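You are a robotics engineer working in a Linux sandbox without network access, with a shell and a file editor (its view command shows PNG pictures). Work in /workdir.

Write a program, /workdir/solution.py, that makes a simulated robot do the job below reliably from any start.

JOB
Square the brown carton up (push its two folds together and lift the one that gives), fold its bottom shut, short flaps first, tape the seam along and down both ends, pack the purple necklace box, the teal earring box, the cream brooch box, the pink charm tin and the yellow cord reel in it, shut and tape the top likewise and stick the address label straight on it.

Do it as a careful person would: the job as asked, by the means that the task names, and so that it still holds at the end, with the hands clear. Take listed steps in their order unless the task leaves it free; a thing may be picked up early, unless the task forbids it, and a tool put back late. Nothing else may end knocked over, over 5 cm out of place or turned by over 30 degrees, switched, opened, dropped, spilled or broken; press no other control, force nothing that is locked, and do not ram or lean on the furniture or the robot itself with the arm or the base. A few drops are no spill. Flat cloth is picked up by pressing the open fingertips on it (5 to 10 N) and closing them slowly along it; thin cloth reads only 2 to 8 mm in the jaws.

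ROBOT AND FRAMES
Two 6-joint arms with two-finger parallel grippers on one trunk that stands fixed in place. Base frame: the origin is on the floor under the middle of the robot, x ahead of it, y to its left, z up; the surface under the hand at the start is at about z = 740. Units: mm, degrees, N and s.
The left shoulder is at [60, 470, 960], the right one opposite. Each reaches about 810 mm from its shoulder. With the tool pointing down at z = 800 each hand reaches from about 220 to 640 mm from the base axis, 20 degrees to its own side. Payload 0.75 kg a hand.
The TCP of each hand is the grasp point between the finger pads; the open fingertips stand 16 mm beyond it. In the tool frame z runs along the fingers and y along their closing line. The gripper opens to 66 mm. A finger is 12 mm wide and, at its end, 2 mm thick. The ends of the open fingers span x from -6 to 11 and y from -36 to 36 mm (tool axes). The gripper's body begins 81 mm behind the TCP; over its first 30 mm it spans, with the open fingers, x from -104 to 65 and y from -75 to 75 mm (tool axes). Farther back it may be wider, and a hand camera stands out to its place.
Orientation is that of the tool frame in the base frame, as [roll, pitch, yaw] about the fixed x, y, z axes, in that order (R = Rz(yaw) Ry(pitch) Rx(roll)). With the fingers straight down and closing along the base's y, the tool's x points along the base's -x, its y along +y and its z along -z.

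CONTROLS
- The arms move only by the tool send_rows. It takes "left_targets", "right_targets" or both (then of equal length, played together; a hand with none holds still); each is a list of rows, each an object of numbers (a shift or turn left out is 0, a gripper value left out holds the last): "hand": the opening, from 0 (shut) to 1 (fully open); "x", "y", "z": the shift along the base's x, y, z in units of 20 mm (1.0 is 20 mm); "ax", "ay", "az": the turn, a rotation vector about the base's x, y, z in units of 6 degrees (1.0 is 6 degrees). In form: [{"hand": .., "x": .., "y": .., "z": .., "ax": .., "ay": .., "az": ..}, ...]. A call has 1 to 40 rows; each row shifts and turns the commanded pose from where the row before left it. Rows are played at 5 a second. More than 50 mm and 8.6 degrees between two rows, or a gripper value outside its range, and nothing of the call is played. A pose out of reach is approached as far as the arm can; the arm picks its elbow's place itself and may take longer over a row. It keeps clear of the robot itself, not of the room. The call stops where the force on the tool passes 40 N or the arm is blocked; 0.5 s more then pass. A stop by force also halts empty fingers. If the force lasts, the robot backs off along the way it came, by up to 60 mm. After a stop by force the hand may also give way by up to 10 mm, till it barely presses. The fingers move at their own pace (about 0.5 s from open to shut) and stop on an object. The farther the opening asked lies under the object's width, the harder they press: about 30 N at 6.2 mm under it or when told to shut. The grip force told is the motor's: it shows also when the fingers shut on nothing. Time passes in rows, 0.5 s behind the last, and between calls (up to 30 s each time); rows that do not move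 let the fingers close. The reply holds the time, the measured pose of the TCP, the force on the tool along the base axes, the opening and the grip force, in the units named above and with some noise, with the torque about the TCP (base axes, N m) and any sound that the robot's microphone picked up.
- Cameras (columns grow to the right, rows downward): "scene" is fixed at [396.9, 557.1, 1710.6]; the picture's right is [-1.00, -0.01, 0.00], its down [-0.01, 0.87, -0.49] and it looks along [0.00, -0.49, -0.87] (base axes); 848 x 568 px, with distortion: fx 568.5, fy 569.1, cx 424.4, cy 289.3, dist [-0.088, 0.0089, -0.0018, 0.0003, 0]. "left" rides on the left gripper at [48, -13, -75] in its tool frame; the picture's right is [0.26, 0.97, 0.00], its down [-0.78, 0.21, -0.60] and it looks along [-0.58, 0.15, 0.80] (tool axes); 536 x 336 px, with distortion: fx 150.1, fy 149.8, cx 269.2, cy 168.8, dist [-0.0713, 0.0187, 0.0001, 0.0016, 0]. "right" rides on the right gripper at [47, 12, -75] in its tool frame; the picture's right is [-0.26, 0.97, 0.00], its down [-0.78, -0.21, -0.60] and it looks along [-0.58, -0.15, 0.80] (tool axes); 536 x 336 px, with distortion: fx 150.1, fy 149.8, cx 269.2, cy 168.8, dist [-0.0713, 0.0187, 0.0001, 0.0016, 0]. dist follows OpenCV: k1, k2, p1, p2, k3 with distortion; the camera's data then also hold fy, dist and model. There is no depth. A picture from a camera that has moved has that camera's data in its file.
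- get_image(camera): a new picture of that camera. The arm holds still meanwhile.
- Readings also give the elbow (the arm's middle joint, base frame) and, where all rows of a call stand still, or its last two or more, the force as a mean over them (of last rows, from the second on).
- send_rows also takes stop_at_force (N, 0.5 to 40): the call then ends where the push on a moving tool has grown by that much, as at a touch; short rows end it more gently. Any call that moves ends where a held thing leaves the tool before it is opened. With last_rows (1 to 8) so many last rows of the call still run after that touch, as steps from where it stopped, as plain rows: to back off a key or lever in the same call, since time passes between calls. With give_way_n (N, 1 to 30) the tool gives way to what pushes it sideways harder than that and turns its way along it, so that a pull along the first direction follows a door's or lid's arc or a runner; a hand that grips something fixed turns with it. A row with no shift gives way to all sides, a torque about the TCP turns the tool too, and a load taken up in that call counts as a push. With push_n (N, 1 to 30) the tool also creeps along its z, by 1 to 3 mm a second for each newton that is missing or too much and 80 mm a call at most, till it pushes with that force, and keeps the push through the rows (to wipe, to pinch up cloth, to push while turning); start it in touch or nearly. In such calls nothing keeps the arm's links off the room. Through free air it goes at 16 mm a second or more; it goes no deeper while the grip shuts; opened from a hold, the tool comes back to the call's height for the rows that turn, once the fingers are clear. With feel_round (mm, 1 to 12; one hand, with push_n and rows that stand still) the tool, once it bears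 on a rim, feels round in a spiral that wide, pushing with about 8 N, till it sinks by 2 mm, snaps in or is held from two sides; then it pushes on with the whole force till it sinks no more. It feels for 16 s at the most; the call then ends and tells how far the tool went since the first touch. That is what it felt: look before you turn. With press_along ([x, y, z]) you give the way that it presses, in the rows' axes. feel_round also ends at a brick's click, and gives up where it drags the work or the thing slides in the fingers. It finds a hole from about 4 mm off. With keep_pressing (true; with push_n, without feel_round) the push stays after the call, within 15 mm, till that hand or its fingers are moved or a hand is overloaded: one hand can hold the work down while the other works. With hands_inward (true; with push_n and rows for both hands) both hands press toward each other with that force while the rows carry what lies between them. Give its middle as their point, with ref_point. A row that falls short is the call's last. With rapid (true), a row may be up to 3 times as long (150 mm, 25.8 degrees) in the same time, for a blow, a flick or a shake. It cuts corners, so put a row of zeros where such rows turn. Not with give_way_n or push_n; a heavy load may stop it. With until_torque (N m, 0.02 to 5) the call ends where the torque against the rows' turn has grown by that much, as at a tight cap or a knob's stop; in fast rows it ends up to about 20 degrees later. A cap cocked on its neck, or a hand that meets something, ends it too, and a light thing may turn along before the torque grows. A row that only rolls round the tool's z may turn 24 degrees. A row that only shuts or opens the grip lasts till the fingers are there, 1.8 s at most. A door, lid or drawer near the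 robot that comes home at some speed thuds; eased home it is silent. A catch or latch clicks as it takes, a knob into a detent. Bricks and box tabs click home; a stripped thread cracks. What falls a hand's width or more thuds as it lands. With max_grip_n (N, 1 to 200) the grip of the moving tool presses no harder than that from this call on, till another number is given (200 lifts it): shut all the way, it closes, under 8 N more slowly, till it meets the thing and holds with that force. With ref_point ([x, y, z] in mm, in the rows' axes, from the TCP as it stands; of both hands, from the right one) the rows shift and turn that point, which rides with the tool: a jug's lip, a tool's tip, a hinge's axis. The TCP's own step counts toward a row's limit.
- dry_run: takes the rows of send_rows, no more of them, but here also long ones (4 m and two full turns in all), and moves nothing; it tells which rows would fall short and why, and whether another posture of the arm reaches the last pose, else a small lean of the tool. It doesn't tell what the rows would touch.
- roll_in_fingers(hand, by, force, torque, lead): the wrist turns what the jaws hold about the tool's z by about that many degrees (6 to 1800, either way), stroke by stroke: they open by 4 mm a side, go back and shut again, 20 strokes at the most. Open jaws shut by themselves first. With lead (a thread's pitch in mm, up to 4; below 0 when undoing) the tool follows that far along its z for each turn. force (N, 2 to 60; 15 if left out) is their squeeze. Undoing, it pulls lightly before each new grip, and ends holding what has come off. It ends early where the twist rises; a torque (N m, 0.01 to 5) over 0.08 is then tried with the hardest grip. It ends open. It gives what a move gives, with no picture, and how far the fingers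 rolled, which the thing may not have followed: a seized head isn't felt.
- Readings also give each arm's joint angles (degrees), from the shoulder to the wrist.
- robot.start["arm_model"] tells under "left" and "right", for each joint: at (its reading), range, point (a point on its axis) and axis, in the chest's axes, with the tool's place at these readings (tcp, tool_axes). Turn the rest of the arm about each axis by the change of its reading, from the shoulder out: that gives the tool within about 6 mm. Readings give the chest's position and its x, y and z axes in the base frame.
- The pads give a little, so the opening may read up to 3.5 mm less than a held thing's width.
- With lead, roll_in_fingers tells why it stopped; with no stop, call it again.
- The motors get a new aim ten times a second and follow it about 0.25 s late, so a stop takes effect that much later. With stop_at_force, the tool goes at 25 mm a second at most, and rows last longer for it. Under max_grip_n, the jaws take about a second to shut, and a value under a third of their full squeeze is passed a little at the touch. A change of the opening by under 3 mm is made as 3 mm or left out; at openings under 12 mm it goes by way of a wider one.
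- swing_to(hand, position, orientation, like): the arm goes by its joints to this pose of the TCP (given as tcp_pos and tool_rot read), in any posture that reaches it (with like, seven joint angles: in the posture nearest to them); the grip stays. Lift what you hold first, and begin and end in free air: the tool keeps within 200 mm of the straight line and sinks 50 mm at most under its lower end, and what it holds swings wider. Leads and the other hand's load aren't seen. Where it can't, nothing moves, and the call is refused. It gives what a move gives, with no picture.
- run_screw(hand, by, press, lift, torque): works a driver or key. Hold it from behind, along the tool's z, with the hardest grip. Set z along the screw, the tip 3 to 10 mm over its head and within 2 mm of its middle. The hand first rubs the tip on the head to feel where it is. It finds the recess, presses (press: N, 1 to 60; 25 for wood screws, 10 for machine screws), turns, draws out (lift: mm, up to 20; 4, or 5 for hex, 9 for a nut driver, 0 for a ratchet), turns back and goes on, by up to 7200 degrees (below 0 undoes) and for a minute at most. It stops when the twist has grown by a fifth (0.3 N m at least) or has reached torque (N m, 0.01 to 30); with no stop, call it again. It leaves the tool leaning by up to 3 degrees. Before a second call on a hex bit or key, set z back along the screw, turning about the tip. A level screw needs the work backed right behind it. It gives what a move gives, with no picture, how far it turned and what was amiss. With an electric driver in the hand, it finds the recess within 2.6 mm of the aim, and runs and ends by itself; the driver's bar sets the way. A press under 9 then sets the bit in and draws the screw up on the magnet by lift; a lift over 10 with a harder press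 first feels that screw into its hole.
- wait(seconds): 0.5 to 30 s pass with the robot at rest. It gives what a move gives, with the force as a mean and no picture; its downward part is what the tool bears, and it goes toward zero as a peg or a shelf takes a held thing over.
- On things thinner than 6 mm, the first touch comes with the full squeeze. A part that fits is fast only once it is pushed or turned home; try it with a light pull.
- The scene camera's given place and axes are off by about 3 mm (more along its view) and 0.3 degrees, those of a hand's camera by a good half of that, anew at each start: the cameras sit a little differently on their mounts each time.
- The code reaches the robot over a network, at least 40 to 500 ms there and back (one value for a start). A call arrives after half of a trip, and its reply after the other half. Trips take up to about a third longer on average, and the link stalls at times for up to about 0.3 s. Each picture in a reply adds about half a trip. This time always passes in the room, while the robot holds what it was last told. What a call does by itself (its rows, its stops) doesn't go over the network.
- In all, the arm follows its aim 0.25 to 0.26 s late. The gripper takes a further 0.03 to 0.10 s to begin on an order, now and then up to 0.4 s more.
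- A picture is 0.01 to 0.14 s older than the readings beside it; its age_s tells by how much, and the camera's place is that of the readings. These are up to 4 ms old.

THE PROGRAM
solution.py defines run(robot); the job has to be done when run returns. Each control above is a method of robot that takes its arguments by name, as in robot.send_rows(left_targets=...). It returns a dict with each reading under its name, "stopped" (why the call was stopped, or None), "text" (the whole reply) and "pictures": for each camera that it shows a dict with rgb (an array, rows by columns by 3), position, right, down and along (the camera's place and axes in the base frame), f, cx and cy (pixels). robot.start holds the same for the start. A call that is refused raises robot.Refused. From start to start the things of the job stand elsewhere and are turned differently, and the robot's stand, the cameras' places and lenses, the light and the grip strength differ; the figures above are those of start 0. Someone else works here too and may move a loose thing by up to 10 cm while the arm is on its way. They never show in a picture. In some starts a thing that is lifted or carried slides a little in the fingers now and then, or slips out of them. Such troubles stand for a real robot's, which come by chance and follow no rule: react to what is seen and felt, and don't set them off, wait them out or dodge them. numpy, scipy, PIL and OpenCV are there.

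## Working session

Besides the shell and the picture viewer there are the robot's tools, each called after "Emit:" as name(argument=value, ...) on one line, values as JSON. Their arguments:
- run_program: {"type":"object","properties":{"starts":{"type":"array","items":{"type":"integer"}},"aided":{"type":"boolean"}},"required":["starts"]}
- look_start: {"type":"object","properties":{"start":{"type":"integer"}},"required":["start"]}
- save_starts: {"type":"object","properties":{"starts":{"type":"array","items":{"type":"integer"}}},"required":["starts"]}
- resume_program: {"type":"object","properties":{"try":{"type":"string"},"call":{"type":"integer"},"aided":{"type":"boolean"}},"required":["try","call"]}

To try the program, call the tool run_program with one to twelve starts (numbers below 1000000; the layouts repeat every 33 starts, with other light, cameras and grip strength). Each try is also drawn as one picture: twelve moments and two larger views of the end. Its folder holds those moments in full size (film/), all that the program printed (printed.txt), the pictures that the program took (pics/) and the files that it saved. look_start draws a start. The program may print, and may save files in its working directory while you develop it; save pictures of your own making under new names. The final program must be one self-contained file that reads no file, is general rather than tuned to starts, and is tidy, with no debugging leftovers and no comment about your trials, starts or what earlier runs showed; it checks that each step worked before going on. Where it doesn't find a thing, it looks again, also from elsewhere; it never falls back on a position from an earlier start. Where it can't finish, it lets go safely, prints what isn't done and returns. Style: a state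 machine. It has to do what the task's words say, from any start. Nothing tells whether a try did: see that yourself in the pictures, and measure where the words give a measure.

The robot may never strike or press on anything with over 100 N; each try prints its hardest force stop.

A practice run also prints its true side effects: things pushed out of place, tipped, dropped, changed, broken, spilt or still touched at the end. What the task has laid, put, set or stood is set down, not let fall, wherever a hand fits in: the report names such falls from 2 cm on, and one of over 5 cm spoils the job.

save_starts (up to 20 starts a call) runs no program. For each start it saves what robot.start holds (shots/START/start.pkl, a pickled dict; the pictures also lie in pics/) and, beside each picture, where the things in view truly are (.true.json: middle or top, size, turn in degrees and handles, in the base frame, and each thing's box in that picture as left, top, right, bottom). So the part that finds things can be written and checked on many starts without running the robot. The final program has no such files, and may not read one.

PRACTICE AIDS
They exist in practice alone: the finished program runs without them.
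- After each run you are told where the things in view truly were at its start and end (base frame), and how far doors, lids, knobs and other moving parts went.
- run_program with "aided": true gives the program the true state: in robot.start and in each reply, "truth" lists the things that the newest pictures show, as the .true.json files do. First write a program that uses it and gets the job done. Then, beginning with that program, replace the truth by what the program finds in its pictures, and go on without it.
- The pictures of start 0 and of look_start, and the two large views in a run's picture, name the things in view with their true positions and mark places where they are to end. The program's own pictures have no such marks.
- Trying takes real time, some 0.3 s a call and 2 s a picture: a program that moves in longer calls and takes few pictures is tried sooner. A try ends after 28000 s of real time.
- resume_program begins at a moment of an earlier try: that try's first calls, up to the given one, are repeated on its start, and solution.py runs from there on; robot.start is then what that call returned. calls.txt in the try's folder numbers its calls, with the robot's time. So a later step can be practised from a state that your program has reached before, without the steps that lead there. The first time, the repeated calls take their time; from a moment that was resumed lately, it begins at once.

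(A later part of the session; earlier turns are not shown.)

View /workdir/v/m.png

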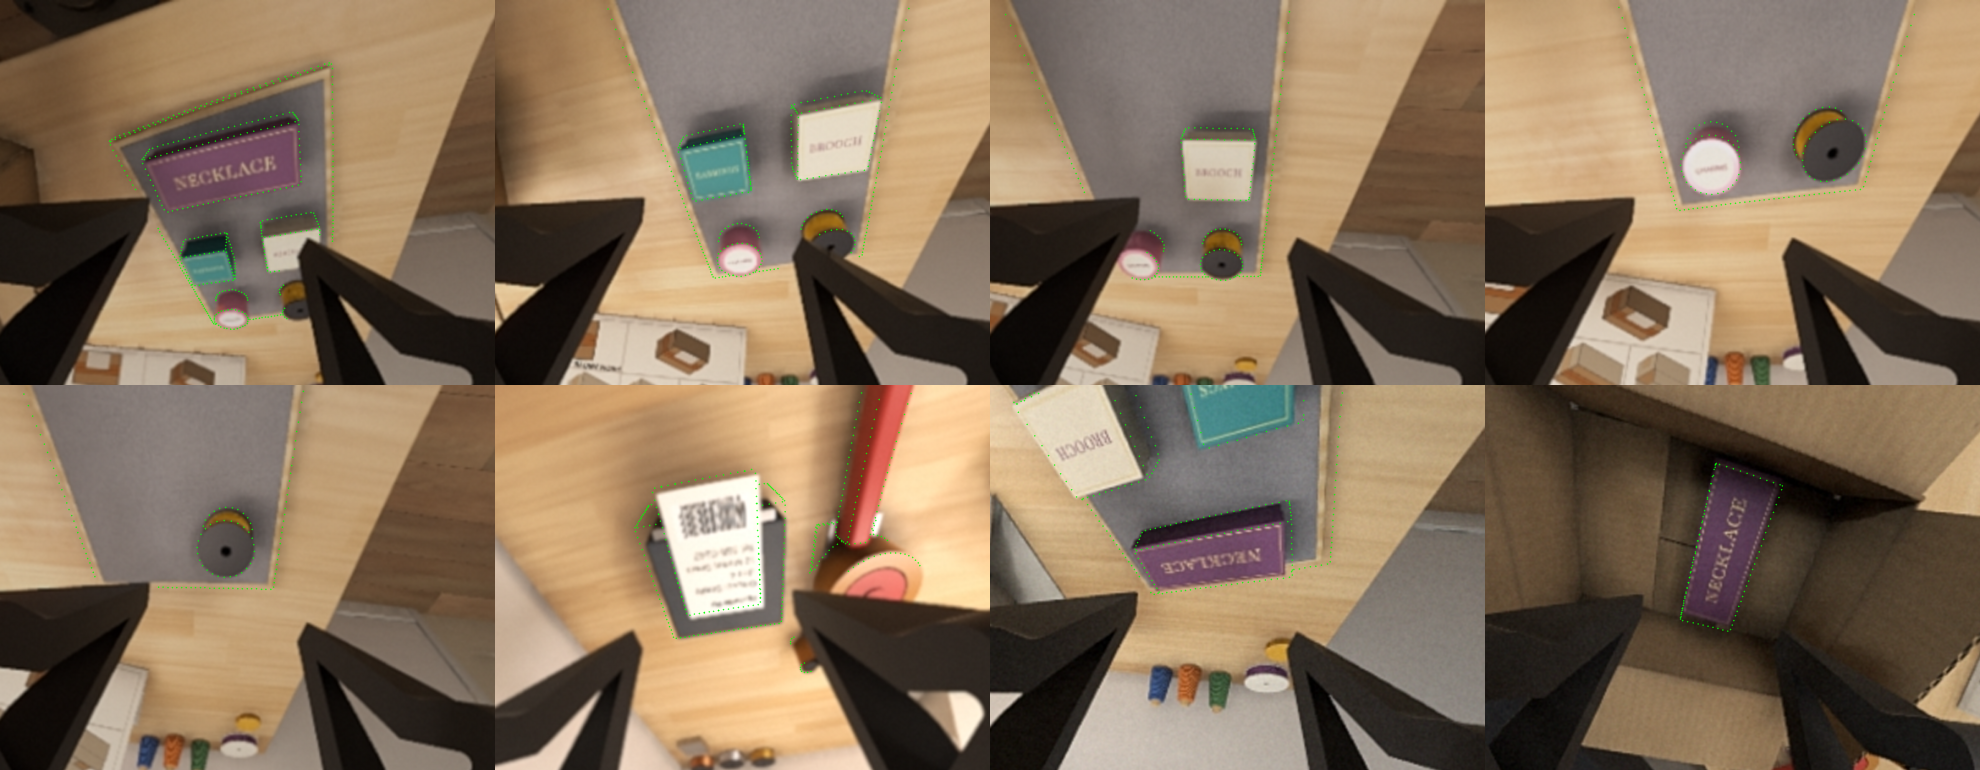

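```bash
cd /workdir; wc -l src/*.py; ls runs | tail -12
```

```text
   232 src/arms.py
   160 src/bodies.py
    34 src/camtools.py
   151 src/dev.py
   104 src/dev0.py
    94 src/edges.py
   174 src/geom.py
   747 src/job.py
    54 src/mock.py
   187 src/room.py
   161 src/sight.py
    62 src/vision0.py
   146 src/ways.py
  2306 total
087_start0
087_start13
087_start4
090_start0
090_start13
090_start7
091_start0
091_start1
091_start13
091_start2
091_start3
091_start7
```

```bash
cd /workdir/src; cat geom.py bodies.py
```

```text
import collections
import functools
import itertools
import math
import re
import numpy as np
import cv2
from scipy.spatial.transform import Rotation

X, Y, Z = np.eye(3)


def vec(*a):
    return np.array(a, float)


def unit(v):
    v = np.asarray(v, float)
    return v / np.linalg.norm(v)


def sind(a):
    return math.sin(math.radians(a))


def cosd(a):
    return math.cos(math.radians(a))


def wrap(a, period=360.0):
    return (a + period / 2) % period - period / 2


def heading(v):
    return math.degrees(math.atan2(v[1], v[0]))


def from_rotvec(v):
    """Rotation matrix of a rotation vector given in degrees."""
    return cv2.Rodrigues(np.radians(np.asarray(v, float)))[0]


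def to_rotvec(R):
    return np.degrees(Rotation.from_matrix(R).as_rotvec())


def rot(axis, deg):
    return from_rotvec(unit(axis) * deg)


def pose(p=(0, 0, 0), R=None):
    T = np.eye(4)
    T[:3, 3] = p
    if R is not None:
        T[:3, :3] = R
    return T


def inv(T):
    return pose(-T[:3, :3].T @ T[:3, 3], T[:3, :3].T)


def apply(T, p):
    return np.asarray(p, float) @ T[:3, :3].T + T[:3, 3]


def shifted(T, d):
    return pose(T[:3, 3] + d, T[:3, :3])


def turn_about(point, axis, deg):
    """The motion that turns space about a line."""
    R = rot(axis, deg)
    point = np.asarray(point, float)
    return pose(point - R @ point, R)


def aim(z, x=None, y=None):
    """Tool axes with the fingers along z and the tool's x (or y) as near as can be to the one given."""
    z = unit(z)
    if y is None:
        y = unit(np.cross(z, x))
    else:
        y = unit(np.asarray(y, float) - z * np.dot(y, z))
    return np.column_stack([np.cross(y, z), y, z])


def leaning(toward, deg):
    """The way that fingers point when the hand above them leans so far to one side."""
    return -Z * cosd(deg) - unit(np.asarray(toward) * [1, 1, 0]) * sind(deg)


def place(local, p, R):
    """The pose with these axes that has one of its own points at p."""
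    return pose(np.asarray(p, float) - R @ np.asarray(local, float), R)


def gap(A, B):
    """Distance and angle between two poses."""
    return np.linalg.norm(B[:3, 3] - A[:3, 3]), np.linalg.norm(to_rotvec(B[:3, :3] @ A[:3, :3].T))


def blend(A, B, s):
    R = from_rotvec(s * to_rotvec(B[:3, :3] @ A[:3, :3].T)) @ A[:3, :3]
    return pose(A[:3, 3] + s * (B[:3, 3] - A[:3, 3]), R)


# ---------------------------------------------------------------- arm kinematics

SIDE = {"left": 1.0, "right": -1.0}
JOINT_LO = vec(-175, -104, 2, -175, -105, -175)
JOINT_HI = vec(175, 70, 178, 175, 126, 175)
UPPER, FORE, HAND = math.hypot(60, 300), 300.0, 200.0
UPPER_LEAN = math.degrees(math.atan2(60, 300))
TOOL_AT_ZERO = np.array([[0, 0, 1], [0, 1, 0], [-1, 0, 0]], float)


def shoulder(side):
    return vec(60, 470 * SIDE[side], 960)


def turns(axis, deg):
    """Rotation matrices about x, y or z (0, 1, 2) for an array of angles."""
    a = np.radians(deg)
    i, j = (axis + 1) % 3, (axis + 2) % 3
    R = np.zeros(np.shape(a) + (3, 3))
    R[..., axis, axis] = 1
    R[..., i, i] = R[..., j, j] = np.cos(a)
    R[..., j, i] = np.sin(a)
    R[..., i, j] = -R[..., j, i]
    return R


def forward(side, q):
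    """Tool pose, elbow and wrist for six joint angles, or for many rows of them."""
    m = -SIDE[side]
    R = turns(2, m * q[..., 0]) @ turns(1, q[..., 1])
    elbow = shoulder(side) + R @ vec(60, 0, 300)
    R = R @ turns(1, q[..., 2] - 90)
    wrist = elbow + FORE * R[..., 0]
    R = R @ turns(0, m * q[..., 3]) @ turns(1, q[..., 4]) @ turns(0, m * q[..., 5])
    T = np.zeros(q.shape[:-1] + (4, 4))
    T[..., :3, :3], T[..., :3, 3], T[..., 3, 3] = R @ TOOL_AT_ZERO, wrist + HAND * R[..., 0], 1
    return T, elbow, wrist


def inverse(side, T):
    """Joint angles for a tool pose, with the elbow up and the wrist bent forward; None if out of reach."""
    m = -SIDE[side]
    w = T[:3, 3] - HAND * T[:3, 2] - shoulder(side)
    d = np.linalg.norm(w)
    if not 60 < d < UPPER + FORE:
        return None
    yaw = heading(w)
    lift = math.degrees(math.acos((UPPER ** 2 + d * d - FORE ** 2) / (2 * UPPER * d)))
    inner = math.degrees(math.acos((UPPER ** 2 + FORE ** 2 - d * d) / (2 * UPPER * FORE)))
    q1 = 90 - math.degrees(math.asin(w[2] / d)) - lift - UPPER_LEAN
    q2 = 180 - inner + UPPER_LEAN
    M = (rot(Z, yaw) @ rot(Y, q1 + q2 - 90)).T @ T[:3, :3] @ TOOL_AT_ZERO.T
    b = math.degrees(math.acos(np.clip(M[0, 0], -1, 1)))
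    a = math.degrees(math.atan2(M[1, 0], -M[2, 0]))
    c = math.degrees(math.atan2(M[0, 1], M[0, 2]))
    return vec(m * yaw, q1, q2, m * a, b, m * c)


def jacobian(side, q):
    """Tool twist (mm, degrees) for one degree of each joint."""
    m = -SIDE[side]
    T, elbow, wrist = forward(side, q)
    pitch = rot(Z, m * q[0]) @ Y
    fore = unit(wrist - elbow)
    axes = [m * Z, pitch, pitch, m * fore, rot(fore, m * q[3]) @ pitch, m * T[:3, 2]]
    points = [shoulder(side), shoulder(side), elbow, wrist, wrist, wrist]
    return np.array([np.r_[np.radians(np.cross(a, T[:3, 3] - p)), a] for a, p in zip(axes, points)]).T
from geom import *

# ---------------------------------------------------------------- shapes

TABLE = 740.0
CARD, LENGTH, WIDTH, HEIGHT, FLAP = 3.5, 220.0, 150.0, 101.0, 76.5
WALLS = ("front", "left", "back", "right")
SHORT, LONG = ("left", "right"), ("front", "back")
BOTTOM, TOP = -1, 1
OPEN = 66.0
TIP = vec(0, 0, 16)


@functools.lru_cache(None)
def unit_edges(counts, drum):
    """For a box of half size one: points on its edges, the way each edge runs, and the normals of the faces that meet there."""
    marks = [(2 * np.arange(count) + 1) / max(count, 1) - 1 for count in counts]
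    if drum:
        rows = [(out + Z * z, np.cross(Z, out), out, Z * z) for a in np.linspace(0, 360, 3 * counts[0], endpoint=False)
                for out in [rot(Z, a) @ X] for z in (1, -1)]
        rows += [(rot(Z, a) @ X + Z * z, Z, rot(Z, a - 4) @ X, rot(Z, a + 4) @ X) for a in range(0, 360, 8) for z in marks[2]]
    else:
        rows = [(way * s + u * a + v * b, way, u * a, v * b) for k in range(3) for way, u, v in [np.roll(np.eye(3), -k, 0)]
                for s in marks[k] for a in (1, -1) for b in (1, -1)]
    return np.array(rows).reshape(-1, 4, 3)


class Box:
    """A block, or a drum round its z axis: its middle and axes, and its size."""

    def __init__(self, T, size, name="", drum=False):
        self.T, self.half, self.name, self.drum = T, np.asarray(size, float) / 2, name, drum

    def moved(self, T, name=None):
        return Box(T @ self.T, 2 * self.half, self.name if name is None else name, self.drum)

    def distance(self, P):
        local = (P - self.T[:3, 3]) @ self.T[:3, :3]
        if self.drum:
            d = np.stack([np.hypot(local[..., 0], local[..., 1]), np.abs(local[..., 2])], -1) - self.half[1:]
        else:
            d = np.abs(local) - self.half
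        return np.sqrt((np.maximum(d, 0) ** 2).sum(-1)) + np.minimum(d.max(-1), 0)

    def frame(self, step=12.0):
        """Points along its edges."""
        if self.drum:
            a = np.linspace(0, 2 * np.pi, math.ceil(2 * np.pi * self.half[0] / step), endpoint=False)
            P = np.vstack([np.column_stack([np.cos(a), np.sin(a), np.full(len(a), z)]) for z in (-1, 0, 1)]) * self.half
        else:
            axes = [np.linspace(-h, h, math.ceil(2 * h / step) + 1) for h in self.half]
            P = np.stack(np.meshgrid(*axes), -1).reshape(-1, 3)
            P = P[(np.abs(P) > self.half - 1e-6).sum(1) >= 2]
        return apply(self.T, P)

    def hides(self, eye, P, shrink=0.3):
        """Which points lie behind it or in it, as seen from somewhere."""
        half = np.maximum(self.half - shrink, 0.01)
        origin = (eye - self.T[:3, 3]) @ self.T[:3, :3]
        ways = (P - eye) @ self.T[:3, :3] + 1e-9
        enter, leave = np.sort([(-half - origin) / ways, (half - origin) / ways], axis=0)
        if self.drum:
            square = (ways[:, :2] ** 2).sum(1)
            middle = -(ways[:, :2] @ origin[:2]) / square
            chord = np.sqrt(np.maximum(middle ** 2 - (origin[:2] @ origin[:2] - half[0] ** 2) / square, 0))
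            enter[:, 0], leave[:, 0] = middle - chord, middle + chord
        return np.maximum(enter.max(1), 0) < np.minimum(leave.min(1), 1)


def block(x, y, z, T=np.eye(4), name="", drum=False):
    """A box between limits along the axes of a frame."""
    limits = np.array([x, y, z], float)
    return Box(T @ pose(limits.mean(1)), limits[:, 1] - limits[:, 0], name, drum)


def beam(a, b, width):
    return Box(pose((a + b) / 2, aim(b - a, x=vec(0.1, 0.2, 1))), (width, width, np.linalg.norm(b - a)), drum=True)


class Thing:
    """A rigid thing: its pose, and its parts in its own frame."""

    def __init__(self, name, T, parts):
        self.name, self.T, self.parts = name, T, parts

    def boxes(self):
        return [part.moved(self.T, self.name) for part in self.parts]


ROLLER, ROLLER_RADIUS = vec(141.5, -50, 0), 11.5
SHAPES = {
    "necklace box": [Box(np.eye(4), (125, 50, 28))],
    "earring box": [Box(np.eye(4), (52, 46, 32))],
    "brooch box": [Box(np.eye(4), (56, 50, 30))],
    "charm tin": [Box(np.eye(4), (48, 48, 35), drum=True)],
    "cord reel": [Box(np.eye(4), (46, 46, 36), drum=True)],
    "board": [Box(np.eye(4), (190, 300, 11))],
    "gun": [block((-153, -22), (-28, -6), (-15, 15)), block((-14.5, 91.5), (-44, 62), (-25, 29), drum=True),
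            block((129.5, 153.5), (-62, -38), (-28, 28), drum=True), block((85, 140), (-52, -22), (-29, 27)),
            block((-30, 90), (-45, 20), (-29, -25))],
    "feeder": [block((-33, 85), (-60, 60), (-75, 0))],
    "label": [Box(np.eye(4), (114, 76, 0.2))],
}
GOODS = tuple(SHAPES)[:5]


class Carton:
    """The carton: x runs along it to the left wall, y to the back wall and z to its top."""

    name = "carton"

    def __init__(self, T, corner=2.0, flaps=None):
        self.T, self.corner = T, corner
        self.flaps = dict(flaps or {(end, wall): 0.0 for end in (BOTTOM, TOP) for wall in WALLS})

    def copy(self, T=None, corner=None):
        return Carton(self.T if T is None else T, self.corner if corner is None else corner, self.flaps)

    @staticmethod
    def span(wall):
        return (LENGTH, HEIGHT) if wall in LONG else (WIDTH, HEIGHT - 2 * CARD)

    def wall(self, wall):
        """The middle of a wall: y points out of the carton and z to its top."""
        across = vec(-cosd(self.corner), sind(self.corner), 0)
        sign = 1 if wall in ("left", "back") else -1
        out, middle = (Y, across * WIDTH / 2) if wall in LONG else (np.cross(across, Z), X * LENGTH / 2)
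        return self.T @ pose(sign * (middle + out * CARD / 2), aim(Z, y=sign * out))

    def facing(self, way, among=WALLS):
        """The wall whose outside looks most nearly that way."""
        return max(among, key=lambda wall: self.wall(wall)[:3, 1] @ way)

    def flap(self, end, wall, angle=None):
        """The middle of a flap's crease: y points out of its outer face and z to its free edge."""
        angle = self.flaps[end, wall] if angle is None else angle
        return self.wall(wall) @ pose(end * Z * self.span(wall)[1] / 2, aim(end * Z, y=Y) @ rot(X, angle))

    def boxes(self):
        out = [Box(self.wall(w), (self.span(w)[0], CARD, self.span(w)[1]), f"carton {w} wall") for w in WALLS]
        return out + [Box(self.flap(e, w) @ pose(Z * FLAP / 2), (self.span(w)[0] - 2 * CARD, CARD, FLAP),
                          f"carton {w} {'top' if e == TOP else 'bottom'} flap") for e, w in self.flaps]


FINGER_SLICES = [[z] + [np.interp(z, (-72, -36, 16), size) for size in ((-27, -27, -4), (23, 23, 9), (5, 3, 0), (26, 24, 2))]
                 for z in (16, 10, 3, -4, -12, -22, -36, -48, -60, -72)]
FINGER = np.array([[x, y, z] for z, x0, x1, y0, y1 in FINGER_SLICES for x in (x0, x1) for y in (y0, y1)])
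PALM = [block((-35, 25), (-75, 75), (-108, -72)), block((40, 60), (-23, 23), (-88, -65)),
        block((-40, 28), (-32, 32), (-165, -108)), block((-25, 25), (-35, 35), (-222, -165)),
        block((-21, 21), (-22, 22), (-33, 0), pose((-82.5, 0, -102), rot(Y, 25))), block((-75, -35), (-22, 22), (-140, -105))]
PALM_POINTS = np.vstack([box.frame(16) for box in PALM])


def fingers(opening):
    return np.vstack([(FINGER + [0, opening / 2, 0]) * [1, s, 1] for s in (1, -1)])


def finger_boxes(opening):
    return [block((x0, x1), sorted((s * opening / 2, s * (opening / 2 + thick))), z)
            for s in (1, -1) for x0, x1, thick, z in ((-27, 23, 25, (-72, -20)), (-17, 17, 14, (-20, 0)), (-9, 12, 7, (0, 16)))]
```

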